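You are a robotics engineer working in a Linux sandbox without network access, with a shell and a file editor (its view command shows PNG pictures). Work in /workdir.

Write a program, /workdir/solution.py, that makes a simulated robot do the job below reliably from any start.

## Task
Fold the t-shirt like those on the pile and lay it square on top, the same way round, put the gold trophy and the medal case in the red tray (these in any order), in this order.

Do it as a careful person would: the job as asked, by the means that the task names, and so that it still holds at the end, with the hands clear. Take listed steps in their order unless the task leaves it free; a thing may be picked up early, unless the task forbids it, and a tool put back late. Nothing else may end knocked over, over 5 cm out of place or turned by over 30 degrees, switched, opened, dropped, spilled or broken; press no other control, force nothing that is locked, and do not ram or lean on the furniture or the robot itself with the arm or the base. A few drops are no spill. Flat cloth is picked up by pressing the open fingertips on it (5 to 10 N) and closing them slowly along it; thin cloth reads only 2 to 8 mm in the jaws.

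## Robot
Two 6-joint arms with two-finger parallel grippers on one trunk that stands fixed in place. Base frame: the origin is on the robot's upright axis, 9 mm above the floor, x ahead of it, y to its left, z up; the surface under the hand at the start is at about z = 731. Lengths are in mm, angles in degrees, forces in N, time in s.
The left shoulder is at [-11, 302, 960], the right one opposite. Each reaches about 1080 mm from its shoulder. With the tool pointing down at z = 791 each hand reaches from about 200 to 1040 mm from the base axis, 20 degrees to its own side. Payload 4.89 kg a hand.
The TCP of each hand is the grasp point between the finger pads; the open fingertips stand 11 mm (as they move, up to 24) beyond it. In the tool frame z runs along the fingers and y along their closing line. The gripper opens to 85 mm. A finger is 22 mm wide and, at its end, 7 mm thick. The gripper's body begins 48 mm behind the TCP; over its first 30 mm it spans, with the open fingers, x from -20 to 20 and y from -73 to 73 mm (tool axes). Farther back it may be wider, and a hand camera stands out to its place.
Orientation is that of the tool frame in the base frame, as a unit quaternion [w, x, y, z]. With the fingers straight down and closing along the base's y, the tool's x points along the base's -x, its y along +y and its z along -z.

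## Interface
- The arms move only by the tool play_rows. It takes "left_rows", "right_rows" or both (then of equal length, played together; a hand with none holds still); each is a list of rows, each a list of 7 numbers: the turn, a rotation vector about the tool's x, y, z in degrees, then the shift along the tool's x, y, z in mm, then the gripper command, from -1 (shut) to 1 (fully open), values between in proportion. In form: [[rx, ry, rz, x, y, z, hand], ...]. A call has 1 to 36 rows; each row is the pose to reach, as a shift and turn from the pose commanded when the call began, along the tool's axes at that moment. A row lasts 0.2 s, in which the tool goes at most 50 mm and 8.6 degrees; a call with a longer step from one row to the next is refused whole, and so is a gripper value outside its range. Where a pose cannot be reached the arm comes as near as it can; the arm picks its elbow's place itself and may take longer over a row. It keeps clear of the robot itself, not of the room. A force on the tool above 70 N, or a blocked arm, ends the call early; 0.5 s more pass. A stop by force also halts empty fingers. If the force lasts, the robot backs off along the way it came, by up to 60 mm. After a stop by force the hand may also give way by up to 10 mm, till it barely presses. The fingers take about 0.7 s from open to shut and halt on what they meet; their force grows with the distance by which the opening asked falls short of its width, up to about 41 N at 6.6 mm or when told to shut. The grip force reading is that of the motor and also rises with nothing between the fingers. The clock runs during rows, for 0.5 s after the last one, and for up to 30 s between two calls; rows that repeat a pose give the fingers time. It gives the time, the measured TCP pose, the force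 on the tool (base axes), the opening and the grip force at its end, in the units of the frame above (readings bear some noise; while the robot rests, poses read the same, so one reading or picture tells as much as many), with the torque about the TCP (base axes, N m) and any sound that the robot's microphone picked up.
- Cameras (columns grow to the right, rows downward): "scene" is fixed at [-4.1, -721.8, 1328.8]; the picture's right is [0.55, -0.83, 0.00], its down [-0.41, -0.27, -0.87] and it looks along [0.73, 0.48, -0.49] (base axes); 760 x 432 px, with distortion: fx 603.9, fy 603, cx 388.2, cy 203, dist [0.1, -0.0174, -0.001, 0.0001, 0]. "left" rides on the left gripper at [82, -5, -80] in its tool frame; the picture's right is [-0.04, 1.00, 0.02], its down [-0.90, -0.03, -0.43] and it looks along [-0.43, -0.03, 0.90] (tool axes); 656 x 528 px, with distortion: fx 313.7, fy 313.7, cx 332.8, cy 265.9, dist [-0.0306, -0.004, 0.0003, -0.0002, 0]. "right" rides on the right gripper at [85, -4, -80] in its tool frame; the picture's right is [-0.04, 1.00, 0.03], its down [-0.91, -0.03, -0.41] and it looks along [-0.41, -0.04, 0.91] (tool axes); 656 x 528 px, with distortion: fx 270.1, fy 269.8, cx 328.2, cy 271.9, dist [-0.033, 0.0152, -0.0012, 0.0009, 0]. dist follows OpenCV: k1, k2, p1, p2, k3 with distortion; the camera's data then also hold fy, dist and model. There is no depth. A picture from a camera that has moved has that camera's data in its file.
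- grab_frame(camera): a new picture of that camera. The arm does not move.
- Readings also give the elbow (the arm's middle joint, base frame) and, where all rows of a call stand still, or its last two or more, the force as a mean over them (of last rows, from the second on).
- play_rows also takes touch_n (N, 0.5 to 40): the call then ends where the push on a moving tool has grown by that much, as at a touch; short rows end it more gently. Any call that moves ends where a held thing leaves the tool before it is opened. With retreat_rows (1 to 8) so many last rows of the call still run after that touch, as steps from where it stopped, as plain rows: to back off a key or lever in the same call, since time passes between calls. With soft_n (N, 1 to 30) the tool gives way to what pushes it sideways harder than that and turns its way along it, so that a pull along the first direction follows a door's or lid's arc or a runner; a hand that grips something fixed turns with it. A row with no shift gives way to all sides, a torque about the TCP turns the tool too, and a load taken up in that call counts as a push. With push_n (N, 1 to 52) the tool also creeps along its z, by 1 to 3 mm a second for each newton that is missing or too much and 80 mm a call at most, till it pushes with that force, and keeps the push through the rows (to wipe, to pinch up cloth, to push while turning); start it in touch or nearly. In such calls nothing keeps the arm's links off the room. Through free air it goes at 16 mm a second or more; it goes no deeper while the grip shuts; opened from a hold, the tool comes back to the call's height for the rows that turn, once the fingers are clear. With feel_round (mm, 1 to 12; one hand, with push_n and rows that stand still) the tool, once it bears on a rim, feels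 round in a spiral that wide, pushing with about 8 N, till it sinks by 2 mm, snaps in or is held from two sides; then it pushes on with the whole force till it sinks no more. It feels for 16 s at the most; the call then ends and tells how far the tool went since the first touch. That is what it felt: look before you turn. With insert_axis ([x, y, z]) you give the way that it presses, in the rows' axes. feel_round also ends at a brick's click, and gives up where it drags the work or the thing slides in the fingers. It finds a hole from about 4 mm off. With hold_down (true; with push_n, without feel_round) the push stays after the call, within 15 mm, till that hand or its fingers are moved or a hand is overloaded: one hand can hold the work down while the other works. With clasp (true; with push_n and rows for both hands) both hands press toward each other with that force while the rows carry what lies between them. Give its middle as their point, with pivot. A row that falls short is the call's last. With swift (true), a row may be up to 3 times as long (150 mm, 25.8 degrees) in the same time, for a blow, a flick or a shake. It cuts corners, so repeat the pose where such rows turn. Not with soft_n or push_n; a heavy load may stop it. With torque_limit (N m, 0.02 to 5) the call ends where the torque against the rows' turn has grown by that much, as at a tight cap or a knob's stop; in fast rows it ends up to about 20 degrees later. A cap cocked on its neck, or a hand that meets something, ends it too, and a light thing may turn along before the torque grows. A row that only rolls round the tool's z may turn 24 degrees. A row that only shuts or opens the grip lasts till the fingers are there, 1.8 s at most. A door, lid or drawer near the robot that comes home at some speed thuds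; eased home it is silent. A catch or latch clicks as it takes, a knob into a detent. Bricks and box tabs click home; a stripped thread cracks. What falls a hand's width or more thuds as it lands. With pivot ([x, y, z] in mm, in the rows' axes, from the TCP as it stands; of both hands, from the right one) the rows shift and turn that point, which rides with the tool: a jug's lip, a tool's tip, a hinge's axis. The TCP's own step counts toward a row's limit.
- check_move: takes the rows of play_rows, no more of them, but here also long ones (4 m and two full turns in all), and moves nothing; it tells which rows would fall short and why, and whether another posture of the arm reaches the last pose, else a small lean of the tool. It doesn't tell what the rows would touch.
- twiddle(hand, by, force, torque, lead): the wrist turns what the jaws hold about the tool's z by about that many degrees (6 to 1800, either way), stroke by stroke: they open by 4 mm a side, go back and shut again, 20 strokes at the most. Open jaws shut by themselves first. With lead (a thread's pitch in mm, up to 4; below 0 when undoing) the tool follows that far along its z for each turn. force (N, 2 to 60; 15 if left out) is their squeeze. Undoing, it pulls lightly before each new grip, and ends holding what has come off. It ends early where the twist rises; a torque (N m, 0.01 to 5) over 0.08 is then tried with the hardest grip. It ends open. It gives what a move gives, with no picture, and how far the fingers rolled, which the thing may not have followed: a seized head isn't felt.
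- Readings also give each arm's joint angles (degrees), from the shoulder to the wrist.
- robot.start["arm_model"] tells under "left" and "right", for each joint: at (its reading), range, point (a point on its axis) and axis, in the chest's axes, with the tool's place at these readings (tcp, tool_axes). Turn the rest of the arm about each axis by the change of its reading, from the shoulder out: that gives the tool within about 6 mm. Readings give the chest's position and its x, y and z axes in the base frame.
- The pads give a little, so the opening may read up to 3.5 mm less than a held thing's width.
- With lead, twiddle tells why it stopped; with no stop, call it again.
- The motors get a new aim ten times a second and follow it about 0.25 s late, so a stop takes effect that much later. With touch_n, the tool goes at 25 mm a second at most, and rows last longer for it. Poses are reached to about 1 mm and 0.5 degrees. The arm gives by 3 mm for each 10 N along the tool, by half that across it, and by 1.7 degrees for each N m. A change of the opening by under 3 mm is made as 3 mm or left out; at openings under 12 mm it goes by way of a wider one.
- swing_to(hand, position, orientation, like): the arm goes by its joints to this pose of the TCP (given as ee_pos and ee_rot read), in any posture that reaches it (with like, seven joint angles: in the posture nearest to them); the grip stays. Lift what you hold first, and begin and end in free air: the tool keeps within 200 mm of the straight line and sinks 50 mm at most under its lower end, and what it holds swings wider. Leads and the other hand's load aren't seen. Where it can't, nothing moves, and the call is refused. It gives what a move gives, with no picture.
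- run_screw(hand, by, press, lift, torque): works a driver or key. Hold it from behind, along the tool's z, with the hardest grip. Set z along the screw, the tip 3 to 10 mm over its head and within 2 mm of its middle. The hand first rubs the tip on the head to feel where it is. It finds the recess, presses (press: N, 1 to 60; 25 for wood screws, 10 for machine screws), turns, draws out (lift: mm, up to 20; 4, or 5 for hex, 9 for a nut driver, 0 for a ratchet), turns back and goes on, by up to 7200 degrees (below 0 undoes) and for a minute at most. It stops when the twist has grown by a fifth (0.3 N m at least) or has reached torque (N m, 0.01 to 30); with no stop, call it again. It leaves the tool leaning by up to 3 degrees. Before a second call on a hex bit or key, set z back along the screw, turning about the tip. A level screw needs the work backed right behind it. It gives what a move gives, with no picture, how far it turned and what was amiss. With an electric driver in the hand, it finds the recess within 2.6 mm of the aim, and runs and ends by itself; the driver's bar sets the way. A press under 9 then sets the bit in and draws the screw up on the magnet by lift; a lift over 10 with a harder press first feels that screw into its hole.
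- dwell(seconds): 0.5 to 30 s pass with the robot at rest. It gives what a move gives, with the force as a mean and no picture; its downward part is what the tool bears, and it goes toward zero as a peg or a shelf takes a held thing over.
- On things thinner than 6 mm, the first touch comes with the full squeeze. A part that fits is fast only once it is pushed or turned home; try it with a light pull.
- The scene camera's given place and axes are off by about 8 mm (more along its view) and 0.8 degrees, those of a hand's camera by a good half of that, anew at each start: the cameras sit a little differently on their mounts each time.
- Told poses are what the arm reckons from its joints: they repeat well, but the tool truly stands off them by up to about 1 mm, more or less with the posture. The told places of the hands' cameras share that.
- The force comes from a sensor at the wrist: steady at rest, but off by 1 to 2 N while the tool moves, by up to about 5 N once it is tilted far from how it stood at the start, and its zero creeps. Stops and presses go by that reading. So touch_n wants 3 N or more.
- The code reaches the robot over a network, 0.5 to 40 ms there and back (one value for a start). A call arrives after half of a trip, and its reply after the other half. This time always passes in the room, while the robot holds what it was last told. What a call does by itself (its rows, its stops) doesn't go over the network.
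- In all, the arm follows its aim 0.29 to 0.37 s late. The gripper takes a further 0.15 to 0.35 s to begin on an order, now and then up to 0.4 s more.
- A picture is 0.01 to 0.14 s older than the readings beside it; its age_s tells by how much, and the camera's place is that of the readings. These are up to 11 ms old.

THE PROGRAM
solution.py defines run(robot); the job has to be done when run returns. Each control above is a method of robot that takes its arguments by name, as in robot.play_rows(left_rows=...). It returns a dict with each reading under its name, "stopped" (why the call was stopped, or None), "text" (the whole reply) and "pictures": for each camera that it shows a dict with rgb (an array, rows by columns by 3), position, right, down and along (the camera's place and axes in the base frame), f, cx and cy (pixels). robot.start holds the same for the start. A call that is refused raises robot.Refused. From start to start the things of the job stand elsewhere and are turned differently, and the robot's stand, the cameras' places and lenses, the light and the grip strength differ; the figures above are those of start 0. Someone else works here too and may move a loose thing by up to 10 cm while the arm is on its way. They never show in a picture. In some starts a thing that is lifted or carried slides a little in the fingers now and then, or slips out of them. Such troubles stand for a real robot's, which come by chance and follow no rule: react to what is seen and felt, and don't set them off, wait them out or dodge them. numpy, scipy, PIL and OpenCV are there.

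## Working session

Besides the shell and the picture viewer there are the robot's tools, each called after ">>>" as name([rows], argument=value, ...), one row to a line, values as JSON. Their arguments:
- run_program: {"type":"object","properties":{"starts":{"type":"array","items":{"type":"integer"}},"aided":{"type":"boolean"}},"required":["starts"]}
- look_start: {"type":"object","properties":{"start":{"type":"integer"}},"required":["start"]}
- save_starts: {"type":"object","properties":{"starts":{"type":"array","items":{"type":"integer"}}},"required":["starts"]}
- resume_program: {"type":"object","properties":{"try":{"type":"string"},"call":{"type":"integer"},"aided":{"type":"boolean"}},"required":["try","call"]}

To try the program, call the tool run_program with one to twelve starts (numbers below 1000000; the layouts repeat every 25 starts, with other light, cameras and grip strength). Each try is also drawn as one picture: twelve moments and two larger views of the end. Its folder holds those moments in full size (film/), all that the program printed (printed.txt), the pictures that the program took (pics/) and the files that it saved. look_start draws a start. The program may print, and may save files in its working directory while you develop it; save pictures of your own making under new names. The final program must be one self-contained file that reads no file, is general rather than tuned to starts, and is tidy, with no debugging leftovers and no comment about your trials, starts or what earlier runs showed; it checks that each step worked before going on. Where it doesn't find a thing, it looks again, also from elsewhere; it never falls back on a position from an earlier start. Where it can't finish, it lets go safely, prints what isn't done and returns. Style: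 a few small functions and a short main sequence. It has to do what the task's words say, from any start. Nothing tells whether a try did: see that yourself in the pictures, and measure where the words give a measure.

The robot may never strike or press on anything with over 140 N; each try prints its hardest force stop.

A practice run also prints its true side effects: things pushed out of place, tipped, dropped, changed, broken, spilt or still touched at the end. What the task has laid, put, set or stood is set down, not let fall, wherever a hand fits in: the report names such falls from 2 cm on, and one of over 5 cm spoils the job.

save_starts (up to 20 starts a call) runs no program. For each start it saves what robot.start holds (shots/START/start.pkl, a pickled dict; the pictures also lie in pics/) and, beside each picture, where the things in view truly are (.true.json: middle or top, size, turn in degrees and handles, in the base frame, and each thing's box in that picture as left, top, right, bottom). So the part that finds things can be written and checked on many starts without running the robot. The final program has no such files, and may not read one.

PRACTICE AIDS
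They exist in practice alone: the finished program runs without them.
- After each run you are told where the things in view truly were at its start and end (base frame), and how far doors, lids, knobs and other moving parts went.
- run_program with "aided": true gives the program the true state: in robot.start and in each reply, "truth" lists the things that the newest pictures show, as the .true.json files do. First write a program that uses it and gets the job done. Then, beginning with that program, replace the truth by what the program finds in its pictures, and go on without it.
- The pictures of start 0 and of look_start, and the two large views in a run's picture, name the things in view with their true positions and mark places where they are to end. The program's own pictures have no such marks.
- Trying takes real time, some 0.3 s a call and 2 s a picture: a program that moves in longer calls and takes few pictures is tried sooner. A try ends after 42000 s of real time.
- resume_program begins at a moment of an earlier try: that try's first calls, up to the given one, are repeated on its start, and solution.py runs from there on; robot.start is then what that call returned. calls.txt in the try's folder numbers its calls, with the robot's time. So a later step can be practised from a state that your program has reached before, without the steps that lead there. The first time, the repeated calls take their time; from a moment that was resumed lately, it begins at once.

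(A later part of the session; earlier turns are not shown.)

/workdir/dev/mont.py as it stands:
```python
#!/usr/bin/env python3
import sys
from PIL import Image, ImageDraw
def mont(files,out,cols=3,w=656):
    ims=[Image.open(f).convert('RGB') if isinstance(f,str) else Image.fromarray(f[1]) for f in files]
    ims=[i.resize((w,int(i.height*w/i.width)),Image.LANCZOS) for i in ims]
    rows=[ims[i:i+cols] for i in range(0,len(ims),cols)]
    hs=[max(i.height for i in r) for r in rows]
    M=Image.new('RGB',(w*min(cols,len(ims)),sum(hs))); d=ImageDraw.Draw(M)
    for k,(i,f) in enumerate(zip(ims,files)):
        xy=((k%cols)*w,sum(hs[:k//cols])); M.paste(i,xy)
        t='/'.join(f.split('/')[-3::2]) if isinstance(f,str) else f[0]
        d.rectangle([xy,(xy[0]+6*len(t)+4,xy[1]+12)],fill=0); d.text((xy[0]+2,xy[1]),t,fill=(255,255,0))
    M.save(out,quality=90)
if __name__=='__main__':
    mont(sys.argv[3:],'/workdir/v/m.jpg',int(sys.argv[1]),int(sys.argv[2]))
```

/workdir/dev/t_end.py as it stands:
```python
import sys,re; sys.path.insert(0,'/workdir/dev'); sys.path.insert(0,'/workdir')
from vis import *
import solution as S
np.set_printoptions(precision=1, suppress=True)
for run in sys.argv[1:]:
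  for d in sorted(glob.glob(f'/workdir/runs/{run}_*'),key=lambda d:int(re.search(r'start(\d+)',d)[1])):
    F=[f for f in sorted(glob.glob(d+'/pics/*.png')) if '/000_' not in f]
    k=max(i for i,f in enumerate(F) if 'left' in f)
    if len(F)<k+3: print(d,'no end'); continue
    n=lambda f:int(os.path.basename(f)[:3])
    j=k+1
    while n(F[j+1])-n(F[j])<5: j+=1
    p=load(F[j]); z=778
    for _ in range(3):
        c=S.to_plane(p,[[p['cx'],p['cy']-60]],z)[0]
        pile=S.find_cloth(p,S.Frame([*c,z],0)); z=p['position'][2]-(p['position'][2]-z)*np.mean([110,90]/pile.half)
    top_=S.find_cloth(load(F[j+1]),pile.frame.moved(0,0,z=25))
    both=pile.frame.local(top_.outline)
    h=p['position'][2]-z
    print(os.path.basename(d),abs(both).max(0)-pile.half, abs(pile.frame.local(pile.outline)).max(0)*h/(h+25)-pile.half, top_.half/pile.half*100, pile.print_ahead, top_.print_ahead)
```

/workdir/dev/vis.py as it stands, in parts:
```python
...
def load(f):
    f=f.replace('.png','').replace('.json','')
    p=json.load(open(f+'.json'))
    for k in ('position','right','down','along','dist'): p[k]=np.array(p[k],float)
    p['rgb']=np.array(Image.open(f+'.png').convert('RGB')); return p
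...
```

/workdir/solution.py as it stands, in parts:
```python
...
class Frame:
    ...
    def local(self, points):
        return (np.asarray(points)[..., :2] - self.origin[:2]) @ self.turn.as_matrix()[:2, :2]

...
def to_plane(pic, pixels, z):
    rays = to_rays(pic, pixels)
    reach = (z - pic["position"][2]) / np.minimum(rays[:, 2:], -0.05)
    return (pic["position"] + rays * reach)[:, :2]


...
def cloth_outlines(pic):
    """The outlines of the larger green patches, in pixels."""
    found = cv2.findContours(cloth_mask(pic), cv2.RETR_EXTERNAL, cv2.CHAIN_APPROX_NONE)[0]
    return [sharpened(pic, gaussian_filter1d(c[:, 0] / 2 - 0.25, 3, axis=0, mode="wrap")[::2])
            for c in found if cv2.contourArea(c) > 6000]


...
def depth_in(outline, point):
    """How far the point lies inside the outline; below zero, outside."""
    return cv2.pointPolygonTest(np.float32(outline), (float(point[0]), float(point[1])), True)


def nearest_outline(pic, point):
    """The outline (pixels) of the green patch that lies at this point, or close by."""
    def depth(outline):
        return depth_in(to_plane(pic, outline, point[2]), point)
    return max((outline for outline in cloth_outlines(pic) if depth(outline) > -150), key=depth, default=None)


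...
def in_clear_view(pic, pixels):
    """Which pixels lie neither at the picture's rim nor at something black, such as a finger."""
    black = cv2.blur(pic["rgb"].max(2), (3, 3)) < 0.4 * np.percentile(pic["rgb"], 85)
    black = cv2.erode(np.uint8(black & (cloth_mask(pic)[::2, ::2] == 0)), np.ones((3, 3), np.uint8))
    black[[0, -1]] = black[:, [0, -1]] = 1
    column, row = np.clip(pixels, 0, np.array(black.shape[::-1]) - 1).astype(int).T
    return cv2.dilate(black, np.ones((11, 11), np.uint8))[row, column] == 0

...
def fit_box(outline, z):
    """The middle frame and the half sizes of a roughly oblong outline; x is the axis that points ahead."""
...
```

>>> run_program(starts=[200,201,202,203,204,205,206,207,208,209,210,211])

```text
start 200: the program ran to its end; ended at 215 s after 107 calls; force stops 0; side effects: none; picture: runs/044_start200/film.png
truly, at the start (base frame, mm): green t-shirt middle [655.0, 11.0, 739.0], its own corners (two of the hem, then the upper outer ends) [[404.0, -124.0, 739.0], [448.0, 206.0, 739.0], [802.0, 235.0, 739.0], [740.0, -252.0, 739.0]], the middle of its top edge [853.0, -13.0, 739.0], 100% lying open; gold trophy middle [611.0, -381.0, 772.0], turned 62.0 degrees; prize tray top [625.0, -500.0, 741.0], turned -98.0 degrees; medal case middle [711.0, -344.0, 748.0], turned -15.0 degrees; red tray middle [625.0, -500.0, 749.0], turned -98.0 degrees; cream folding board middle [649.0, 8.0, 734.0], turned -98.0 degrees; folded green t-shirt middle [414.0, -407.0, 768.0], turned -102.0 degrees; small prize board middle [631.0, -435.0, 734.0], turned -102.0 degrees; folded green t-shirt middle [424.0, -408.0, 747.0], turned -105.0 degrees; white shirt board middle [420.0, -403.0, 734.0], turned -104.0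 degrees; orange duster middle [784.0, -584.0, 753.0], its own corners [[803.0, -570.0, 738.0], [849.0, -669.0, 739.0], [844.0, -568.0, 786.0], [688.0, -469.0, 764.0]], 35% lying open; blue dish middle [812.0, -594.0, 745.0], turned -97.0 degrees
truly, at the end (base frame, mm): green t-shirt middle [406.0, -404.0, 791.0], its own corners (two of the hem, then the upper outer ends) [[520.0, -385.0, 795.0], [512.0, -470.0, 787.0], [371.0, -471.0, 788.0], [378.0, -386.0, 783.0]], the middle of its top edge [502.0, -425.0, 785.0], 27% lying open; gold trophy middle [620.0, -531.0, 776.0], turned -7.0 degrees; prize tray top [625.0, -500.0, 741.0], turned -98.0 degrees; medal case middle [630.0, -470.0, 752.0], turned -8.0 degrees; folded green t-shirt middle [414.0, -407.0, 768.0], turned -102.0 degrees; folded green t-shirt middle [424.0, -408.0, 747.0], turned -105.0 degrees; white shirt board middle [420.0, -403.0, 734.0], turned -104.0 degrees; small prize board middle [631.0, -435.0, 734.0], turned -102.0 degrees; red tray middle [625.0, -500.0, 749.0], turned -98.0 degrees; orange duster middle [784.0, -584.0, 753.0], its own corners [[803.0, -570.0, 738.0], [849.0, -669.0, 739.0], [844.0, -568.0, 786.0], [688.0, -469.0, 764.0]], 35% lying open

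start 201: the program ran to its end; ended at 233 s after 114 calls; force stops 0; side effects: none; picture: runs/044_start201/film.png
truly, at the start (base frame, mm): green t-shirt middle [578.0, 179.0, 758.0], its own corners (two of the hem, then the upper outer ends) [[354.0, 19.0, 755.0], [350.0, 353.0, 755.0], [724.0, 363.0, 754.0], [704.0, -55.0, 755.0]], the middle of its top edge [720.0, 142.0, 768.0], 93% lying open; gold trophy middle [750.0, -151.0, 786.0], turned -171.0 degrees; prize tray top [701.0, -342.0, 757.0], turned 89.0 degrees; medal case middle [661.0, -183.0, 763.0], turned 96.0 degrees; cream folding board middle [574.0, 193.0, 750.0], turned -88.0 degrees; folded green t-shirt middle [461.0, -276.0, 784.0], turned -87.0 degrees; folded green t-shirt middle [471.0, -273.0, 763.0], turned -89.0 degrees; red tray middle [701.0, -342.0, 764.0], turned 89.0 degrees; white shirt board middle [466.0, -271.0, 750.0], turned -88.0 degrees; small prize board middle [690.0, -270.0, 750.0], turned -90.0 degrees; orange duster middle [867.0, -342.0, 771.0], its own corners [[880.0, -323.0, 754.0], [945.0, -396.0, 757.0], [914.0, -304.0, 794.0], [764.0, -241.0, 777.0]], 32% lying open
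truly, at the end (base frame, mm): green t-shirt middle [455.0, -276.0, 807.0], its own corners (two of the hem, then the upper outer ends) [[561.0, -229.0, 806.0], [570.0, -314.0, 807.0], [439.0, -311.0, 799.0], [413.0, -251.0, 803.0]], the middle of its top edge [557.0, -261.0, 802.0], 27% lying open; gold trophy middle [701.0, -375.0, 790.0], turned 180.0 degrees; prize tray top [701.0, -342.0, 757.0], turned 89.0 degrees; medal case middle [704.0, -309.0, 767.0], turned -1.0 degrees; folded green t-shirt middle [461.0, -276.0, 784.0], turned -87.0 degrees; folded green t-shirt middle [471.0, -273.0, 763.0], turned -89.0 degrees; white shirt board middle [466.0, -271.0, 750.0], turned -88.0 degrees; red tray middle [701.0, -342.0, 764.0], turned 89.0 degrees; cream folding board middle [574.0, 193.0, 750.0], turned -88.0 degrees; small prize board middle [690.0, -270.0, 750.0], turned -90.0 degrees; orange duster middle [867.0, -342.0, 771.0], its own corners [[880.0, -323.0, 754.0], [945.0, -396.0, 757.0], [914.0, -304.0, 794.0], [764.0, -241.0, 777.0]], 32% lying open

start 202: the program ran to its end; ended at 235 s after 114 calls; force stops 0; side effects: none; picture: runs/044_start202/film.png
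truly, at the start (base frame, mm): green t-shirt middle [699.0, 233.0, 757.0], its own corners (two of the hem, then the upper outer ends) [[485.0, 57.0, 755.0], [460.0, 390.0, 755.0], [836.0, 429.0, 754.0], [839.0, 3.0, 755.0]], the middle of its top edge [817.0, 203.0, 764.0], 93% lying open; gold trophy middle [899.0, -107.0, 789.0], turned 41.0 degrees; prize tray top [837.0, -278.0, 757.0], turned 94.0 degrees; medal case middle [806.0, -119.0, 763.0], turned 165.0 degrees; folded green t-shirt middle [618.0, -202.0, 784.0], turned -81.0 degrees; folded green t-shirt middle [629.0, -195.0, 763.0], turned -84.0 degrees; white shirt board middle [623.0, -196.0, 750.0], turned -82.0 degrees; red tray middle [837.0, -278.0, 763.0], turned 94.0 degrees; cream folding board middle [695.0, 243.0, 750.0], turned -85.0 degrees; small prize board middle [848.0, -207.0, 750.0], turned -87.0 degrees
truly, at the end (base frame, mm): green t-shirt middle [607.0, -199.0, 807.0], its own corners (two of the hem, then the upper outer ends) [[709.0, -151.0, 813.0], [735.0, -227.0, 806.0], [597.0, -274.0, 806.0], [588.0, -180.0, 799.0]], the middle of its top edge [709.0, -181.0, 801.0], 27% lying open; gold trophy middle [840.0, -312.0, 793.0], turned 5.0 degrees; prize tray top [837.0, -279.0, 757.0], turned 94.0 degrees; medal case middle [836.0, -250.0, 767.0], turned -176.0 degrees; folded green t-shirt middle [618.0, -202.0, 784.0], turned -81.0 degrees; folded green t-shirt middle [629.0, -195.0, 763.0], turned -84.0 degrees; white shirt board middle [623.0, -196.0, 750.0], turned -82.0 degrees; cream folding board middle [695.0, 243.0, 750.0], turned -85.0 degrees; red tray middle [837.0, -279.0, 763.0], turned 94.0 degrees

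start 203: the program ran to its end; ended at 240 s after 127 calls; force stops 0; side effects: none; picture: runs/044_start203/film.png
truly, at the start (base frame, mm): green t-shirt middle [526.0, 79.0, 743.0], its own corners (two of the hem, then the upper outer ends) [[287.0, -69.0, 741.0], [307.0, 263.0, 741.0], [604.0, 168.0, 763.0], [630.0, -171.0, 741.0]], the middle of its top edge [728.0, 75.0, 741.0], 98% lying open; gold trophy middle [660.0, -323.0, 772.0], turned 177.0 degrees; prize tray top [641.0, -453.0, 743.0], turned 89.0 degrees; medal case middle [732.0, -263.0, 748.0], turned -33.0 degrees; folded green t-shirt middle [415.0, -353.0, 771.0], turned -90.0 degrees; cream folding board middle [521.0, 85.0, 736.0], turned -93.0 degrees; folded green t-shirt middle [425.0, -350.0, 750.0], turned -93.0 degrees; red tray middle [641.0, -453.0, 751.0], turned 89.0 degrees; white shirt board middle [420.0, -349.0, 736.0], turned -91.0 degrees; small prize board middle [643.0, -393.0, 736.0], turned -91.0 degrees; orange duster middle [797.0, -472.0, 758.0], its own corners [[814.0, -455.0, 740.0], [871.0, -534.0, 743.0], [849.0, -437.0, 784.0], [705.0, -369.0, 750.0]], 31% lying open
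truly, at the end (base frame, mm): green t-shirt middle [403.0, -351.0, 793.0], its own corners (two of the hem, then the upper outer ends) [[510.0, -316.0, 797.0], [512.0, -394.0, 791.0], [404.0, -338.0, 786.0], [394.0, -303.0, 790.0]], the middle of its top edge [512.0, -358.0, 788.0], 28% lying open; gold trophy middle [640.0, -488.0, 776.0], turned -179.0 degrees; prize tray top [641.0, -453.0, 743.0], turned 89.0 degrees; medal case middle [643.0, -421.0, 754.0], turned 179.0 degrees; folded green t-shirt middle [415.0, -353.0, 771.0], turned -90.0 degrees; folded green t-shirt middle [425.0, -350.0, 750.0], turned -93.0 degrees; red tray middle [641.0, -453.0, 751.0], turned 89.0 degrees; white shirt board middle [420.0, -349.0, 736.0], turned -91.0 degrees; small prize board middle [642.0, -393.0, 736.0], turned -91.0 degrees; orange duster middle [798.0, -472.0, 758.0], its own corners [[815.0, -454.0, 740.0], [871.0, -534.0, 743.0], [849.0, -436.0, 784.0], [702.0, -369.0, 757.0]], 31% lying open; blue dish middle [826.0, -479.0, 748.0], turned -90.0 degrees; cream folding board middle [521.0, 85.0, 736.0], turned -93.0 degrees

start 204: the program ran to its end; ended at 232 s after 116 calls; force stops 0; side effects: none; picture: runs/044_start204/film.png
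truly, at the start (base frame, mm): green t-shirt middle [672.0, 29.0, 748.0], its own corners (two of the hem, then the upper outer ends) [[424.0, -100.0, 747.0], [467.0, 227.0, 747.0], [823.0, 262.0, 748.0], [748.0, -237.0, 748.0]], the middle of its top edge [873.0, 0.0, 747.0], 100% lying open; gold trophy middle [666.0, -317.0, 777.0], turned -107.0 degrees; prize tray top [654.0, -482.0, 749.0], turned 77.0 degrees; medal case middle [741.0, -326.0, 756.0], turned 26.0 degrees; folded green t-shirt middle [446.0, -382.0, 776.0], turned -96.0 degrees; red tray middle [654.0, -482.0, 757.0], turned 77.0 degrees; folded green t-shirt middle [459.0, -377.0, 755.0], turned -98.0 degrees; small prize board middle [672.0, -431.0, 742.0], turned -108.0 degrees; white shirt board middle [451.0, -378.0, 742.0], turned -97.0 degrees; cream folding board middle [667.0, 31.0, 743.0], turned -98.0 degrees; orange duster middle [794.0, -583.0, 763.0], its own corners [[813.0, -570.0, 746.0], [853.0, -659.0, 750.0], [851.0, -558.0, 784.0], [728.0, -455.0, 765.0]], 32% lying open; blue dish middle [820.0, -597.0, 754.0], turned -104.0 degrees
truly, at the end (base frame, mm): green t-shirt middle [435.0, -379.0, 800.0], its own corners (two of the hem, then the upper outer ends) [[545.0, -357.0, 802.0], [539.0, -418.0, 797.0], [419.0, -393.0, 791.0], [418.0, -353.0, 794.0]], the middle of its top edge [543.0, -387.0, 794.0], 26% lying open; gold trophy middle [647.0, -515.0, 781.0], turned 166.0 degrees; prize tray top [654.0, -482.0, 749.0], turned 77.0 degrees; medal case middle [661.0, -454.0, 760.0], turned -13.0 degrees; folded green t-shirt middle [446.0, -382.0, 776.0], turned -96.0 degrees; folded green t-shirt middle [459.0, -377.0, 755.0], turned -98.0 degrees; white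 shirt board middle [451.0, -378.0, 742.0], turned -97.0 degrees; red tray middle [654.0, -482.0, 757.0], turned 77.0 degrees; small prize board middle [672.0, -431.0, 742.0], turned -108.0 degrees; orange duster middle [794.0, -583.0, 763.0], its own corners [[813.0, -570.0, 746.0], [853.0, -659.0, 750.0], [851.0, -558.0, 784.0], [728.0, -455.0, 765.0]], 32% lying open

start 205: the program ran to its end; ended at 214 s after 105 calls; force stops 0; side effects: none; picture: runs/044_start205/film.png
truly, at the start (base frame, mm): green t-shirt middle [544.0, 273.0, 754.0], its own corners (two of the hem, then the upper outer ends) [[381.0, 38.0, 754.0], [270.0, 352.0, 754.0], [568.0, 549.0, 755.0], [737.0, 73.0, 755.0]], the middle of its top edge [735.0, 340.0, 754.0], 100% lying open; gold trophy middle [747.0, -104.0, 786.0], turned -146.0 degrees; prize tray top [793.0, -229.0, 756.0], turned 105.0 degrees; medal case middle [792.0, -43.0, 762.0], turned -10.0 degrees; folded green t-shirt middle [535.0, -164.0, 783.0], turned -80.0 degrees; folded green t-shirt middle [545.0, -163.0, 762.0], turned -83.0 degrees; white shirt board middle [540.0, -158.0, 749.0], turned -82.0 degrees; red tray middle [793.0, -229.0, 763.0], turned 105.0 degrees; cream folding board middle [538.0, 270.0, 749.0], turned -71.0 degrees; small prize board middle [776.0, -162.0, 749.0], turned -75.0 degrees; orange duster middle [960.0, -203.0, 769.0], its own corners [[970.0, -182.0, 753.0], [1048.0, -238.0, 756.0], [997.0, -153.0, 794.0], [839.0, -122.0, 786.0]], 31% lying open; blue dish middle [989.0, -202.0, 760.0], turned -74.0 degrees
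truly, at the end (base frame, mm): green t-shirt middle [525.0, -167.0, 807.0], its own corners (two of the hem, then the upper outer ends) [[622.0, -112.0, 808.0], [637.0, -187.0, 804.0], [528.0, -196.0, 798.0], [491.0, -142.0, 803.0]], the middle of its top edge [628.0, -139.0, 801.0], 27% lying open; gold trophy middle [801.0, -259.0, 790.0], turned -164.0 degrees; prize tray top [793.0, -229.0, 756.0], turned 105.0 degrees; medal case middle [785.0, -197.0, 766.0], turned -166.0 degrees; cream folding board middle [538.0, 270.0, 749.0], turned -71.0 degrees; folded green t-shirt middle [535.0, -164.0, 783.0], turned -80.0 degrees; folded green t-shirt middle [545.0, -163.0, 762.0], turned -83.0 degrees; white shirt board middle [540.0, -158.0, 749.0], turned -82.0 degrees; red tray middle [793.0, -229.0, 763.0], turned 105.0 degrees; small prize board middle [776.0, -162.0, 749.0], turned -75.0 degrees

start 206: the program ran to its end; ended at 264 s after 127 calls; force stops 0; side effects: none; picture: runs/044_start206/film.png
truly, at the start (base frame, mm): green t-shirt middle [633.0, 126.0, 751.0], its own corners (two of the hem, then the upper outer ends) [[416.0, -57.0, 749.0], [394.0, 276.0, 749.0], [740.0, 369.0, 749.0], [774.0, -102.0, 750.0]], the middle of its top edge [818.0, 159.0, 749.0], 100% lying open; gold trophy middle [703.0, -302.0, 783.0], turned -63.0 degrees; prize tray top [705.0, -440.0, 752.0], turned 91.0 degrees; medal case middle [759.0, -248.0, 758.0], turned -38.0 degrees; folded green t-shirt middle [480.0, -332.0, 779.0], turned -88.0 degrees; cream folding board middle [614.0, 117.0, 745.0], turned -88.0 degrees; folded green t-shirt middle [490.0, -328.0, 758.0], turned -91.0 degrees; white shirt board middle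 [485.0, -327.0, 745.0], turned -90.0 degrees; red tray middle [705.0, -440.0, 759.0], turned 91.0 degrees; small prize board middle [710.0, -361.0, 745.0], turned -91.0 degrees
truly, at the end (base frame, mm): green t-shirt middle [470.0, -334.0, 802.0], its own corners (two of the hem, then the upper outer ends) [[577.0, -293.0, 802.0], [582.0, -372.0, 798.0], [458.0, -366.0, 794.0], [427.0, -303.0, 796.0]], the middle of its top edge [576.0, -327.0, 798.0], 27% lying open; gold trophy middle [708.0, -476.0, 787.0], turned 0.0 degrees; prize tray top [705.0, -440.0, 752.0], turned 91.0 degrees; medal case middle [706.0, -404.0, 762.0], turned -179.0 degrees; folded green t-shirt middle [480.0, -332.0, 779.0], turned -88.0 degrees; folded green t-shirt middle [490.0, -328.0, 758.0], turned -91.0 degrees; white shirt board middle [485.0, -327.0, 745.0], turned -90.0 degrees; red tray middle [705.0, -440.0, 759.0], turned 91.0 degrees; small prize board middle [710.0, -361.0, 745.0], turned -91.0 degrees; cream folding board middle [614.0, 117.0, 745.0], turned -88.0 degrees; orange duster middle [881.0, -401.0, 766.0], its own corners [[895.0, -385.0, 748.0], [952.0, -464.0, 752.0], [939.0, -377.0, 801.0], [796.0, -286.0, 789.0]], 30% lying open

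start 207: the program ran to its end; ended at 209 s after 105 calls; force stops 0; side effects: none; picture: runs/044_start207/film.png
truly, at the start (base frame, mm): green t-shirt middle [557.0, 41.0, 757.0], its own corners (two of the hem, then the upper outer ends) [[311.0, -81.0, 759.0], [353.0, 240.0, 757.0], [709.0, 273.0, 757.0], [632.0, -226.0, 757.0]], the middle of its top edge [757.0, 10.0, 756.0], 100% lying open; gold trophy middle [572.0, -356.0, 790.0], turned -141.0 degrees; prize tray top [566.0, -469.0, 759.0], turned 77.0 degrees; medal case middle [608.0, -265.0, 766.0], turned -102.0 degrees; red tray middle [566.0, -469.0, 766.0], turned 77.0 degrees; small prize board middle [580.0, -404.0, 752.0], turned -103.0 degrees; folded green t-shirt middle [371.0, -382.0, 785.0], turned -101.0 degrees; cream folding board middle [551.0, 42.0, 752.0], turned -99.0 degrees; folded green t-shirt middle [381.0, -383.0, 764.0], turned -104.0 degrees; white shirt board middle [377.0, -379.0, 751.0], turned -102.0 degrees; orange duster middle [735.0, -533.0, 773.0], its own corners [[751.0, -520.0, 756.0], [797.0, -605.0, 759.0], [794.0, -515.0, 807.0], [669.0, -408.0, 797.0]], 30% lying open; blue dish middle [760.0, -545.0, 765.0], turned -100.0 degrees
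truly, at the end (base frame, mm): green t-shirt middle [361.0, -380.0, 809.0], its own corners (two of the hem, then the upper outer ends) [[479.0, -365.0, 807.0], [467.0, -435.0, 811.0], [341.0, -403.0, 801.0], [315.0, -314.0, 805.0]], the middle of its top edge [462.0, -397.0, 802.0], 27% lying open; gold trophy middle [558.0, -502.0, 794.0], turned 168.0 degrees; prize tray top [566.0, -469.0, 759.0], turned 77.0 degrees; medal case middle [571.0, -440.0, 769.0], turned 168.0 degrees; red tray middle [566.0, -469.0, 766.0], turned 77.0 degrees; small prize board middle [580.0, -404.0, 752.0], turned -103.0 degrees; folded green t-shirt middle [371.0, -382.0, 785.0], turned -101.0 degrees; folded green t-shirt middle [381.0, -383.0, 764.0], turned -104.0 degrees; white shirt board middle [377.0, -379.0, 751.0], turned -102.0 degrees; orange duster middle [735.0, -533.0, 773.0], its own corners [[751.0, -520.0, 756.0], [797.0, -605.0, 759.0], [794.0, -515.0, 807.0], [669.0, -408.0, 797.0]], 30% lying open; blue dish middle [760.0, -545.0, 765.0], turned -100.0 degrees

start 208: the program ran to its end; ended at 217 s after 107 calls; force stops 0; side effects: none; picture: runs/044_start208/film.png
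truly, at the start (base frame, mm): green t-shirt middle [638.0, 227.0, 747.0], its own corners (two of the hem, then the upper outer ends) [[443.0, 18.0, 747.0], [378.0, 345.0, 747.0], [701.0, 496.0, 748.0], [799.0, 1.0, 748.0]], the middle of its top edge [836.0, 266.0, 747.0], 100% lying open; gold trophy middle [805.0, -98.0, 782.0], turned 142.0 degrees; prize tray top [837.0, -281.0, 749.0], turned 99.0 degrees; medal case middle [850.0, -82.0, 756.0], turned -160.0 degrees; folded green t-shirt middle [586.0, -217.0, 776.0], turned -83.0 degrees; cream folding board middle [632.0, 225.0, 742.0], turned -79.0 degrees; folded green t-shirt middle [595.0, -215.0, 755.0], turned -86.0 degrees; red tray middle [837.0, -281.0, 756.0], turned 99.0 degrees; white shirt board middle [590.0, -212.0, 742.0], turned -85.0 degrees; small prize board middle [817.0, -205.0, 742.0], turned -81.0 degrees; orange duster middle [990.0, -247.0, 763.0], its own corners [[1001.0, -227.0, 746.0], [1072.0, -295.0, 749.0], [1033.0, -202.0, 783.0], [881.0, -154.0, 764.0]], 32% lying open; blue dish middle [1018.0, -250.0, 754.0], turned -82.0 degrees
truly, at the end (base frame, mm): green t-shirt middle [577.0, -221.0, 799.0], its own corners (two of the hem, then the upper outer ends) [[684.0, -163.0, 797.0], [696.0, -238.0, 803.0], [573.0, -277.0, 796.0], [558.0, -219.0, 792.0]], the middle of its top edge [679.0, -210.0, 793.0], 27% lying open; gold trophy middle [841.0, -316.0, 786.0], turned 139.0 degrees; prize tray top [837.0, -281.0, 749.0], turned 99.0 degrees; medal case middle [833.0, -251.0, 760.0], turned -172.0 degrees; folded green t-shirt middle [586.0, -217.0, 776.0], turned -83.0 degrees; folded green t-shirt middle [595.0, -215.0, 755.0], turned -86.0 degrees; white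 shirt board middle [590.0, -212.0, 742.0], turned -85.0 degrees; cream folding board middle [632.0, 225.0, 742.0], turned -79.0 degrees; red tray middle [837.0, -281.0, 756.0], turned 99.0 degrees

start 209: the program ran to its end; ended at 246 s after 124 calls; force stops 0; side effects: none; picture: runs/044_start209/film.png
truly, at the start (base frame, mm): green t-shirt middle [468.0, 138.0, 747.0], its own corners (two of the hem, then the upper outer ends) [[231.0, -23.0, 745.0], [384.0, 181.0, 764.0], [581.0, 392.0, 746.0], [577.0, -112.0, 746.0]], the middle of its top edge [667.0, 139.0, 746.0], 98% lying open; gold trophy middle [570.0, -239.0, 777.0], turned 79.0 degrees; prize tray top [560.0, -394.0, 748.0], turned 90.0 degrees; medal case middle [638.0, -167.0, 754.0], turned 165.0 degrees; cream folding board middle [458.0, 141.0, 741.0], turned -90.0 degrees; red tray middle [560.0, -394.0, 755.0], turned 90.0 degrees; orange duster middle [725.0, -370.0, 762.0], its own corners [[743.0, -354.0, 745.0], [793.0, -438.0, 748.0], [779.0, -347.0, 799.0], [638.0, -256.0, 775.0]], 31% lying open; small prize board middle [561.0, -310.0, 741.0], turned -92.0 degrees; blue dish middle [754.0, -379.0, 752.0], turned -97.0 degrees; folded green t-shirt middle [340.0, -296.0, 775.0], turned -84.0 degrees; folded green t-shirt middle [352.0, -287.0, 754.0], turned -87.0 degrees; white shirt board middle [345.0, -290.0, 741.0], turned -86.0 degrees
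truly, at the end (base frame, mm): green t-shirt middle [329.0, -298.0, 798.0], its own corners (two of the hem, then the upper outer ends) [[435.0, -243.0, 796.0], [440.0, -328.0, 796.0], [318.0, -343.0, 797.0], [309.0, -274.0, 793.0]], the middle of its top edge [434.0, -282.0, 793.0], 27% lying open; gold trophy middle [562.0, -431.0, 782.0], turned 1.0 degrees; prize tray top [560.0, -394.0, 748.0], turned 90.0 degrees; medal case middle [562.0, -362.0, 758.0], turned -179.0 degrees; red tray middle [560.0, -394.0, 755.0], turned 90.0 degrees; small prize board middle [561.0, -310.0, 741.0], turned -92.0 degrees; folded green t-shirt middle [340.0, -296.0, 775.0], turned -84.0 degrees; orange duster middle [725.0, -370.0, 762.0], its own corners [[743.0, -354.0, 745.0], [793.0, -438.0, 748.0], [779.0, -347.0, 799.0], [638.0, -256.0, 775.0]], 31% lying open; folded green t-shirt middle [352.0, -287.0, 754.0], turned -87.0 degrees; white shirt board middle [345.0, -290.0, 741.0], turned -86.0 degrees; blue dish middle [754.0, -379.0, 752.0], turned -97.0 degrees; cream folding board middle [458.0, 141.0, 741.0], turned -90.0 degrees

start 210: the program ran to its end; ended at 151 s after 68 calls; force stops 0; side effects: none; picture: runs/044_start210/film.png
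truly, at the start (base frame, mm): green t-shirt middle [544.0, 70.0, 739.0], its own corners (two of the hem, then the upper outer ends) [[360.0, -74.0, 738.0], [323.0, 249.0, 738.0], [676.0, 313.0, 739.0], [634.0, -189.0, 739.0]], the middle of its top edge [744.0, 55.0, 738.0], 100% lying open; gold trophy middle [683.0, -281.0, 772.0], turned 121.0 degrees; prize tray top [615.0, -421.0, 741.0], turned 88.0 degrees; medal case middle [598.0, -239.0, 748.0], turned -17.0 degrees; folded green t-shirt middle [388.0, -341.0, 769.0], turned -97.0 degrees; folded green t-shirt middle [398.0, -340.0, 747.0], turned -100.0 degrees; white shirt board middle [394.0, -337.0, 734.0], turned -98.0 degrees; red tray middle [615.0, -421.0, 749.0], turned 88.0 degrees; small prize board middle [611.0, -373.0, 734.0], turned -96.0 degrees; cream folding board middle [537.0, 74.0, 734.0], turned -95.0 degrees; orange duster middle [758.0, -471.0, 756.0], its own corners [[775.0, -458.0, 738.0], [823.0, -543.0, 741.0], [810.0, -446.0, 793.0], [682.0, -351.0, 760.0]], 31% lying open; blue dish middle [786.0, -483.0, 746.0], turned -100.0 degrees
truly, at the end (base frame, mm): green t-shirt middle [377.0, -341.0, 795.0], its own corners (two of the hem, then the upper outer ends) [[472.0, -311.0, 806.0], [481.0, -376.0, 798.0], [350.0, -377.0, 796.0], [384.0, -331.0, 784.0]], the middle of its top edge [481.0, -346.0, 798.0], 25% lying open; gold trophy middle [683.0, -281.0, 772.0], turned 121.0 degrees; prize tray top [615.0, -421.0, 741.0], turned 88.0 degrees; medal case middle [598.0, -239.0, 748.0], turned -17.0 degrees; folded green t-shirt middle [388.0, -341.0, 769.0], turned -97.0 degrees; red tray middle [615.0, -421.0, 749.0], turned 88.0 degrees; small prize board middle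 [611.0, -373.0, 734.0], turned -96.0 degrees; folded green t-shirt middle [398.0, -340.0, 747.0], turned -100.0 degrees; white shirt board middle [394.0, -337.0, 734.0], turned -98.0 degrees; orange duster middle [758.0, -471.0, 756.0], its own corners [[775.0, -458.0, 738.0], [823.0, -543.0, 741.0], [810.0, -446.0, 793.0], [682.0, -351.0, 760.0]], 31% lying open; blue dish middle [786.0, -483.0, 746.0], turned -100.0 degrees; cream folding board middle [537.0, 74.0, 734.0], turned -95.0 degrees
Stopped, as the t-shirt doesn't lie square on the pile.
Not done: the t-shirt doesn't lie folded on the pile.
Not done: the gold trophy isn't in the tray.
Not done: the medal case isn't in the tray.

start 211: the program ran to its end; ended at 217 s after 107 calls; force stops 0; side effects: none; picture: runs/044_start211/film.png
truly, at the start (base frame, mm): green t-shirt middle [575.0, 269.0, 744.0], its own corners (two of the hem, then the upper outer ends) [[405.0, 40.0, 743.0], [304.0, 357.0, 744.0], [608.0, 544.0, 744.0], [761.0, 64.0, 744.0]], the middle of its top edge [768.0, 331.0, 743.0], 100% lying open; gold trophy middle [727.0, -119.0, 778.0], turned 150.0 degrees; prize tray top [741.0, -234.0, 745.0], turned 94.0 degrees; medal case middle [756.0, -44.0, 752.0], turned 178.0 degrees; cream folding board middle [569.0, 267.0, 739.0], turned -72.0 degrees; folded green t-shirt middle [516.0, -212.0, 772.0], turned -75.0 degrees; red tray middle [741.0, -234.0, 752.0], turned 94.0 degrees; folded green t-shirt middle [525.0, -206.0, 751.0], turned -77.0 degrees; white shirt board middle [520.0, -206.0, 738.0], turned -76.0 degrees; small prize board middle [736.0, -161.0, 738.0], turned -86.0 degrees; orange duster middle [936.0, -195.0, 759.0],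 its own corners [[945.0, -174.0, 742.0], [1022.0, -237.0, 746.0], [975.0, -149.0, 784.0], [821.0, -104.0, 777.0]], 32% lying open
truly, at the end (base frame, mm): green t-shirt middle [510.0, -214.0, 795.0], its own corners (two of the hem, then the upper outer ends) [[600.0, -142.0, 793.0], [630.0, -228.0, 794.0], [518.0, -285.0, 791.0], [480.0, -205.0, 788.0]], the middle of its top edge [609.0, -194.0, 791.0], 28% lying open; gold trophy middle [742.0, -270.0, 782.0], turned -174.0 degrees; prize tray top [741.0, -234.0, 745.0], turned 94.0 degrees; medal case middle [740.0, -203.0, 756.0], turned -176.0 degrees; folded green t-shirt middle [516.0, -212.0, 772.0], turned -75.0 degrees; cream folding board middle [569.0, 267.0, 739.0], turned -72.0 degrees; folded green t-shirt middle [525.0, -206.0, 751.0], turned -77.0 degrees; white shirt board middle [520.0, -206.0, 738.0], turned -76.0 degrees; red tray middle [741.0, -234.0, 752.0], turned 94.0 degrees; small prize board middle [736.0, -161.0, 738.0], turned -86.0 degrees
```

```bash
cd /workdir/dev && sed -i 's/if len(F)<k+3: print(d,.no end.); continue/if len(F)<k+3: print(d,"no end"); continue/' ends.py && python3 ends.py 044; python3 t_end.py 044; ls ../runs/044_start210/pics ../runs/044_start210/film | tr '\n' ' '; cat ../runs/044_start210/calls.txt | tail -30 | tr '\n' ';'
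```

```text
044_start200 [ 2.7 11.6] [-7.  -4.1] [ 98.6 107.7] False False
044_start201 [ 8.8 17.2] [-7.2 -4.7] [100.7 112. ] False False
044_start202 [1.7 9.9] [-7.1 -4.3] [100.7 105.2] False False
044_start203 [ 2.  10.2] [-7.2 -4.5] [100.1 107.6] False False
044_start204 [1.5 7.5] [-7.2 -4.5] [101.5 103.5] False False
044_start205 [ 6.1 15.2] [-7.1 -3.9] [101.2 105.9] False False
044_start206 [ 0.4 15.6] [-7.3 -4.3] [ 98.4 109.2] False False
044_start207 [ 0.9 11.1] [-7.3 -4. ] [100.  104.4] False False
044_start208 [0.8 7.2] [-7.1 -4.7] [ 98.9 106.4] False False
044_start209 [ 3.9 11.9] [-7.1 -4.5] [101.3 104.5] False False
044_start210 [ 2.8 77.3] [-7.3 65.1] [ 99.2 191.7] False False
044_start211 [3.5 8.5] [-7.  -4.2] [ 99.2 106.3] False False
../runs/044_start210/film: 00_0s.png 01_14s.png 02_25s.png 03_38s.png 04_53s.png 05_65s.png 06_81s.png 07_96s.png 08_111s.png 09_124s.png 10_141s.png 11_151s.png  ../runs/044_start210/pics: 000_left.json 000_left.png 000_right.json 000_right.png 000_scene.json 000_scene.png 002_left.json 002_left.png 004_left.json 004_left.png 007_left.json 007_left.png 009_left.json 009_left.png 012_right.json 012_right.png 014_right.json 014_right.png 022_right.json 022_right.png 025_left.json 025_left.png 036_left.json 036_left.png 038_left.json 038_left.png 049_left.json 049_left.png 051_left.json 051_left.png 062_left.json 062_left.png 072_left.json 072_left.png 074_right.json 074_right.png 086_right.json 086_right.png 39 77.7 s play_rows;40 77.7 s grab_frame;41 81.3 s play_rows;42 83.6 s play_rows;43 85.8 s play_rows;44 87.6 s play_rows;45 90.0 s play_rows;46 95.5 s play_rows;47 99.0 s play_rows;48 99.0 s grab_frame;49 101.2 s play_rows;50 103.9 s play_rows;51 105.7 s play_rows;52 111.1 s play_rows;53 112.5 s play_rows;54 117.3 s play_rows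;55 117.3 s grab_frame;56 119.9 s play_rows;57 119.9 s grab_frame;58 124.2 s play_rows;59 126.5 s play_rows;60 128.7 s play_rows;61 130.5 s play_rows;62 132.9 s play_rows;63 140.7 s play_rows;64 143.9 s play_rows;65 147.9 s play_rows;66 147.9 s grab_frame;67 149.6 s play_rows;68 150.8 s play_rows;
```

View /workdir/v/m.jpg

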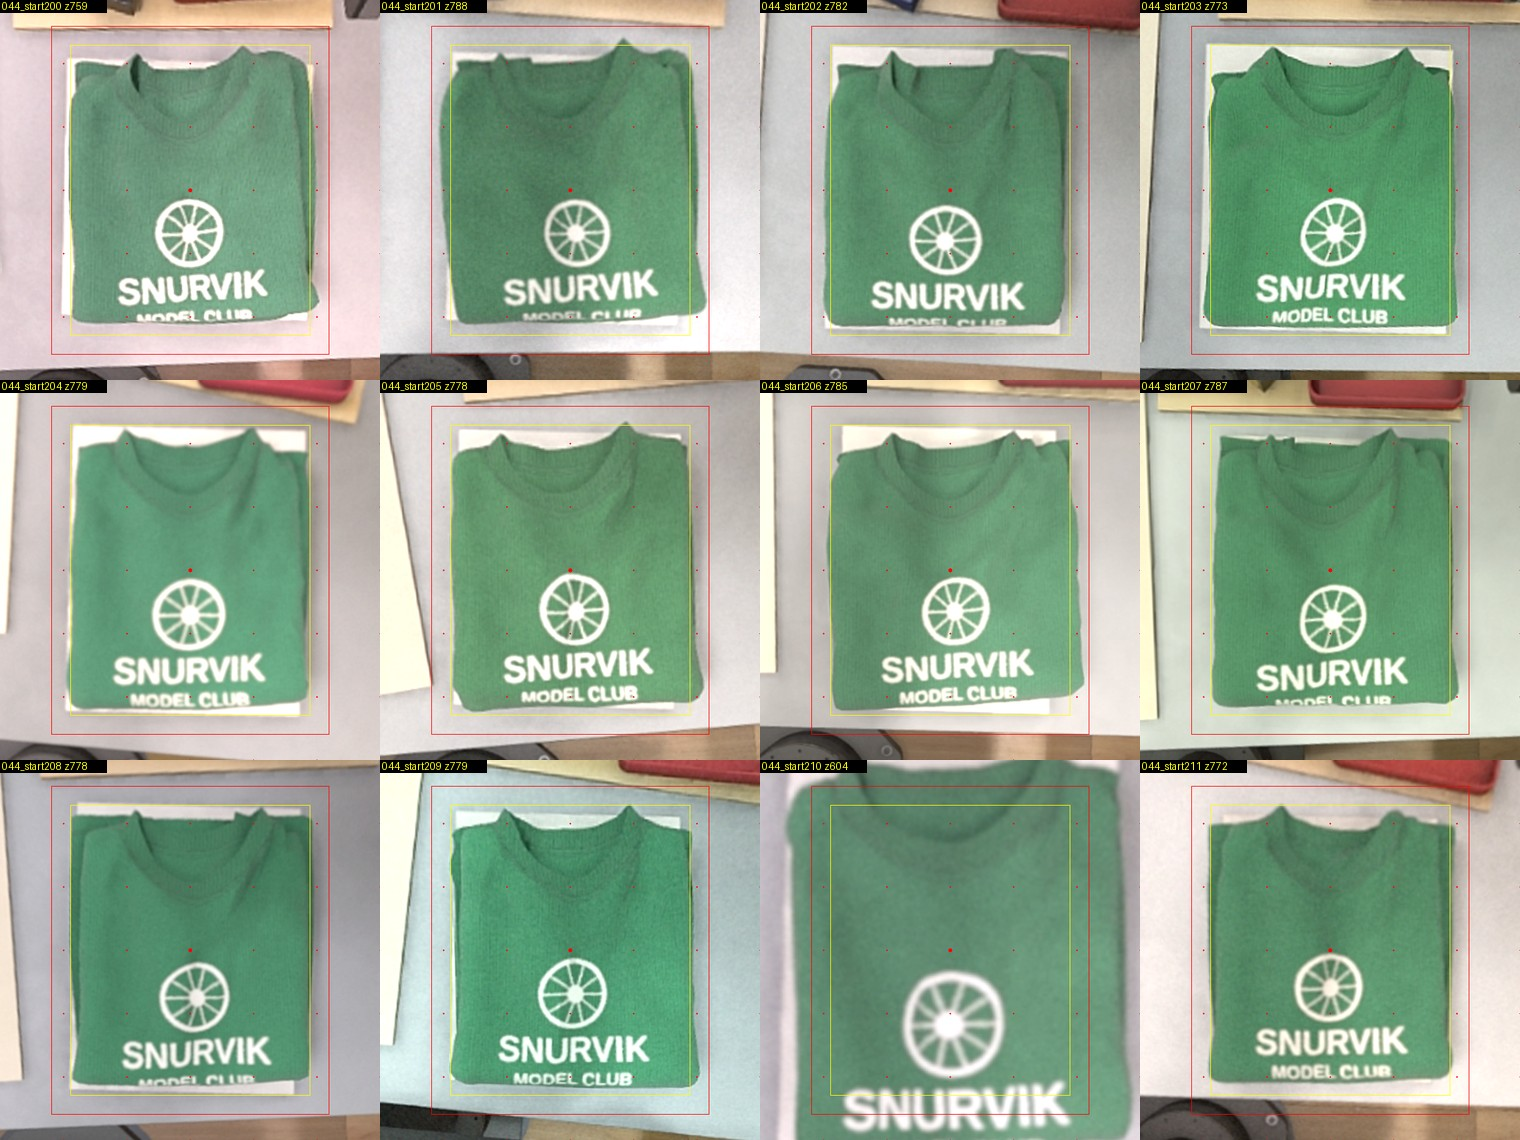

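```bash
cd /workdir/dev && cat > t_out.py <<'E'
import sys; sys.path.insert(0,'/workdir/dev'); sys.path.insert(0,'/workdir')
from vis import *
import solution as S
out=[]
for f in sys.argv[2:]:
    p=load(f'/workdir/runs/{sys.argv[1]}/pics/{f}.png'); im=p['rgb'].copy()
    for o in S.cloth_outlines(p): cv2.polylines(im,[np.int32(o)],True,(255,0,0),1)
    out.append((f,im))
mont(out,'/workdir/v/m.jpg',2,656)
E
python3 t_out.py 044_start210 022_right 072_left 074_right 086_right; cat vis.py
```

```text
import json,glob,os,numpy as np,cv2
from PIL import Image
from mont import mont
def load(f):
    f=f.replace('.png','').replace('.json','')
    p=json.load(open(f+'.json'))
    for k in ('position','right','down','along','dist'): p[k]=np.array(p[k],float)
    p['rgb']=np.array(Image.open(f+'.png').convert('RGB')); return p
def project(pic,P):
    P=np.asarray(P,float); d=P-pic['position']
    z=np.maximum(d@pic['along'],1e-3); x=(d@pic['right'])/z; y=(d@pic['down'])/z
    k1,k2,p1,p2,k3=pic['dist']; r2=np.minimum(x*x+y*y,4); g=1+k1*r2+k2*r2*r2+k3*r2**3
    return np.stack([pic['cx']+pic['f']*(x*g+2*p1*x*y+p2*(r2+2*x*x)),pic['cy']+pic['fy']*(y*g+p1*(r2+2*y*y)+2*p2*x*y)],-1)
def top(pic,c,yaw,z,half=300,res=1.,grid=50):
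    """image: up = +x, left = +y"""
    t=np.arange(half,-half,-res); X,Y=np.meshgrid(t,t,indexing='ij'); a=np.radians(yaw)
    P=np.stack([c[0]+X*np.cos(a)-Y*np.sin(a),c[1]+X*np.sin(a)+Y*np.cos(a),np.full_like(X,z)],-1)
    uv=project(pic,P).astype(np.float32)
    im=cv2.remap(pic['rgb'],uv[...,0],uv[...,1],cv2.INTER_CUBIC)
    im=(255*np.clip(im/255*1.25,0,1)**0.8).astype(np.uint8)
    if grid:
        for x in range(-(half//grid)*grid,half,grid):
            for y in range(-(half//grid)*grid,half,grid):
                cv2.circle(im,(int((half-y)/res),int((half-x)/res)),3 if x==0 and y==0 else 1,(255,0,0),-1)
    return im
```

View /workdir/v/m.jpg

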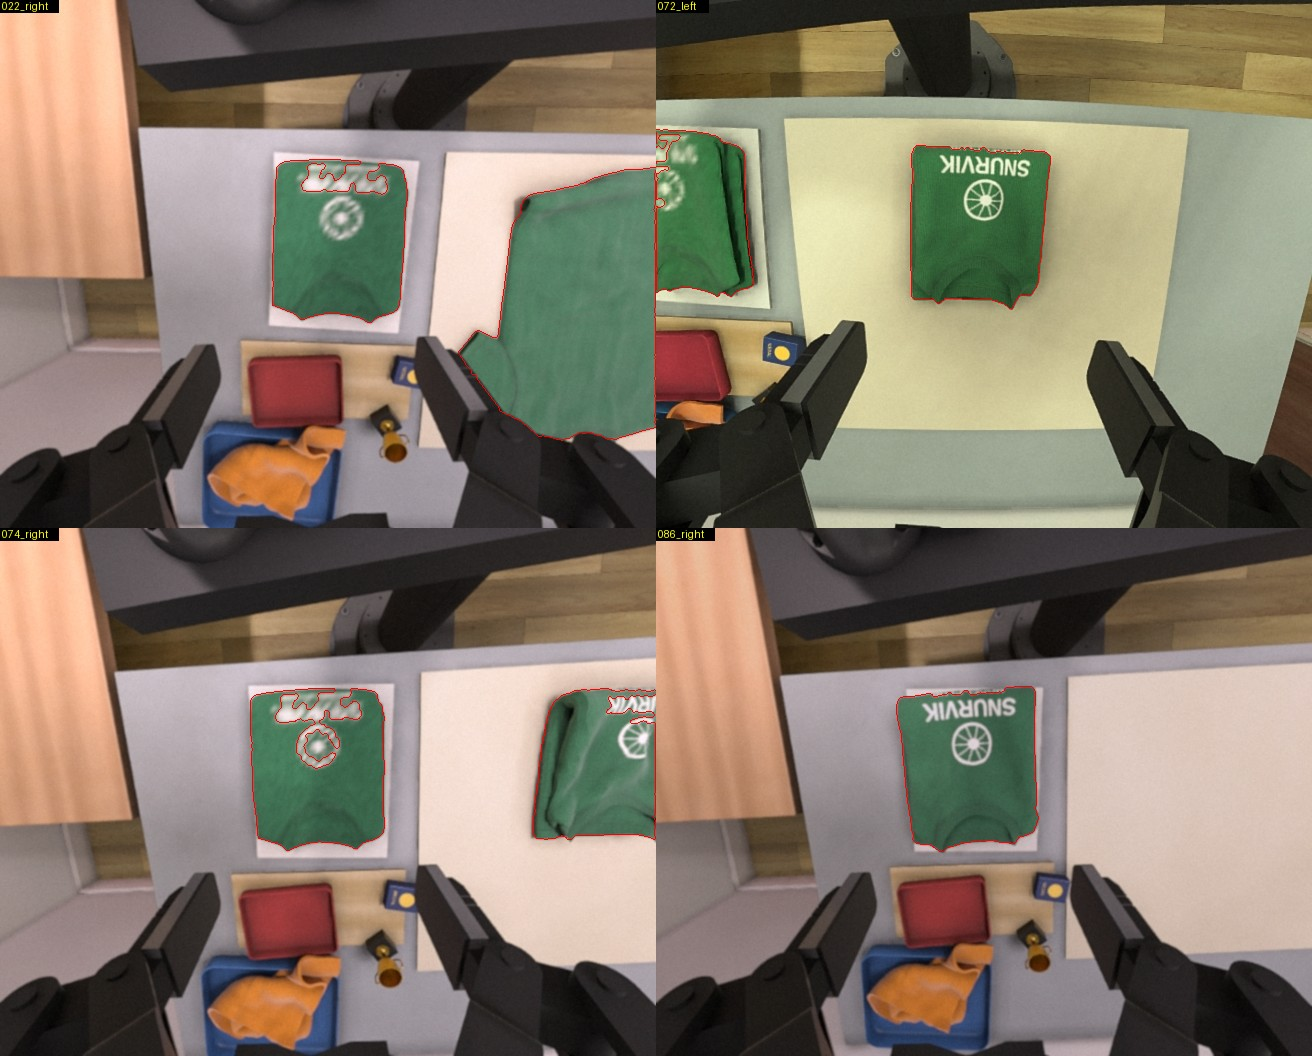

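```bash
cd /workdir/dev && cat > t_box0.py <<'E'
import sys,pickle; sys.path.insert(0,'/workdir/dev'); sys.path.insert(0,'/workdir')
from vis import *
import solution as S
from multiprocessing import Pool
def job(f):
    p=load(f); z=760
    if p['position'][2]<1080: return
    c=S.to_plane(p,[[p['cx'],p['cy']-30]],z)[0]
    px=S.nearest_outline(p,np.r_[c,z])
    if px is None: return
    o=S.to_plane(p,px,z)
    if np.hypot(*(o.mean(0)-c))>90 or S.in_clear_view(p,px).mean()<0.97: return
    return f,o
F=[f for r in ('02[0-9]','030','039','042','044') for f in sorted(glob.glob(f'/workdir/runs/{r}_*/pics/*t.png')) if '/000_' not in f]
print(len(F),os.cpu_count())
with Pool(4) as P: R=[r for r in P.map(job,F,8) if r]
pickle.dump(R,open('/tmp/outl.pkl','wb')); print(len(R))
E
time python3 t_box0.py
cat > t_box1.py <<'E'
import sys,pickle; sys.path.insert(0,'/workdir/dev'); sys.path.insert(0,'/workdir')
from vis import *
import solution as S
np.set_printoptions(precision=1, suppress=True, linewidth=200)
R=pickle.load(open('/tmp/outl.pkl','rb'))
def hullf(o,d=20):
    h=cv2.convexHull(np.float32(o)); return o[[S.depth_in(h,p)<d for p in o]]
def star(o):
    c=(o.min(0)+o.max(0))/2; w=(o-c)@[1,1j]; b=np.round(np.angle(w,deg=True)/1.5)
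    return np.array([o[b==k][abs(w[b==k]).argmax()] for k in np.unique(b)])
for name,fn in (('hull20',hullf),('star',star)):
    D={}
    for f,o in R:
        a,ha=S.fit_box(o,0); b,hb=S.fit_box(fn(o),0)
        kind='pack' if hb.max()<150 else 'strip' if hb.min()<112 else 'shirt'
        D.setdefault(kind,[]).append((f,np.r_[a.local(b.origin),b.yaw-a.yaw,hb-ha]))
    for k,L in D.items():
        A=np.array([v for _,v in L]); print(name,k,len(L),'p50',np.percentile(abs(A),50,0),'p95',np.percentile(abs(A),95,0),'max',abs(A).max(0))
        if k!='shirt':
            for f,v in sorted(L,key=lambda t:-abs(t[1]).max())[:5]: print('    ',f[14:],v)
E
python3 t_box1.py
```

```text
1877 2
904
hull20 shirt 461 p50 [ 0.3  2.1  0.4  0.2 11.8] p95 [23.4 14.4 20.3 15.  17.8] max [25.3 15.6 23.2 17.5 31.7]
hull20 pack 328 p50 [0. 0. 0. 0. 0.] p95 [0. 0. 0. 0. 0.] max [ 0.3  3.5  0.4  0.3 43.2]
     044_start210/pics/074_right.png [-0.1 -3.5 -0.2 -0.1 43.2]
     027_start98/pics/074_left.png [-0.1 -0.5 -0.1  0.3  1. ]
     030_start118/pics/072_left.png [-0.2 -0.   0.1 -0.   0.9]
     029_start38/pics/060_right.png [-0.1 -0.  -0.2 -0.1  0.5]
     044_start210/pics/022_right.png [-0.1 -0.2 -0.3 -0.1  0.4]
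hull20 strip 115 p50 [0. 0. 0. 0. 0.] p95 [0. 0. 0. 0. 0.] max [0. 0. 0. 0. 0.]
     020_start50/pics/051_left.png [0. 0. 0. 0. 0.]
     020_start50/pics/053_left.png [0. 0. 0. 0. 0.]
     020_start50/pics/064_left.png [0. 0. 0. 0. 0.]
     020_start55/pics/052_left.png [0. 0. 0. 0. 0.]
     020_start55/pics/055_left.png [0. 0. 0. 0. 0.]
star shirt 461 p50 [0.1 0.7 0.  0.1 3. ] p95 [10.5 15.7  7.   4.3  5.1] max [24.4 18.4 20.5 13.5  7.1]
star pack 328 p50 [0.1 0.  0.  0.1 0. ] p95 [0.2 0.1 0.2 0.2 0.1] max [ 0.3  4.4  0.4  0.5 44.4]
     044_start210/pics/074_right.png [-0.1 -4.4 -0.  -0.1 44.4]
     029_start38/pics/060_right.png [-0.2 -0.6 -0.2 -0.1  3.1]
     044_start210/pics/022_right.png [-0.1 -0.3  0.1 -0.1  2.1]
     027_start98/pics/074_left.png [ 0.1 -0.7 -0.2  0.2  1.4]
     030_start118/pics/072_left.png [-0.  -0.1 -0.  -0.1  1.4]
star strip 115 p50 [0.1 0.  0.  0.1 0. ] p95 [0.3 0.  0.  0.4 0. ] max [0.4 0.1 0.  0.5 0.1]
     030_start86/pics/055_left.png [-0.4 -0.   0.  -0.5 -0. ]
     020_start74/pics/051_left.png [-0.4  0.   0.  -0.4  0. ]
     044_start202/pics/063_left.png [-0.3  0.   0.  -0.4 -0. ]
     027_start98/pics/060_left.png [-0.3  0.   0.  -0.4  0. ]
     044_start205/pics/055_left.png [-0.2  0.  -0.  -0.4  0. ]
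real	0m40.944s
user	0m59.868s
sys	0m18.169s
```

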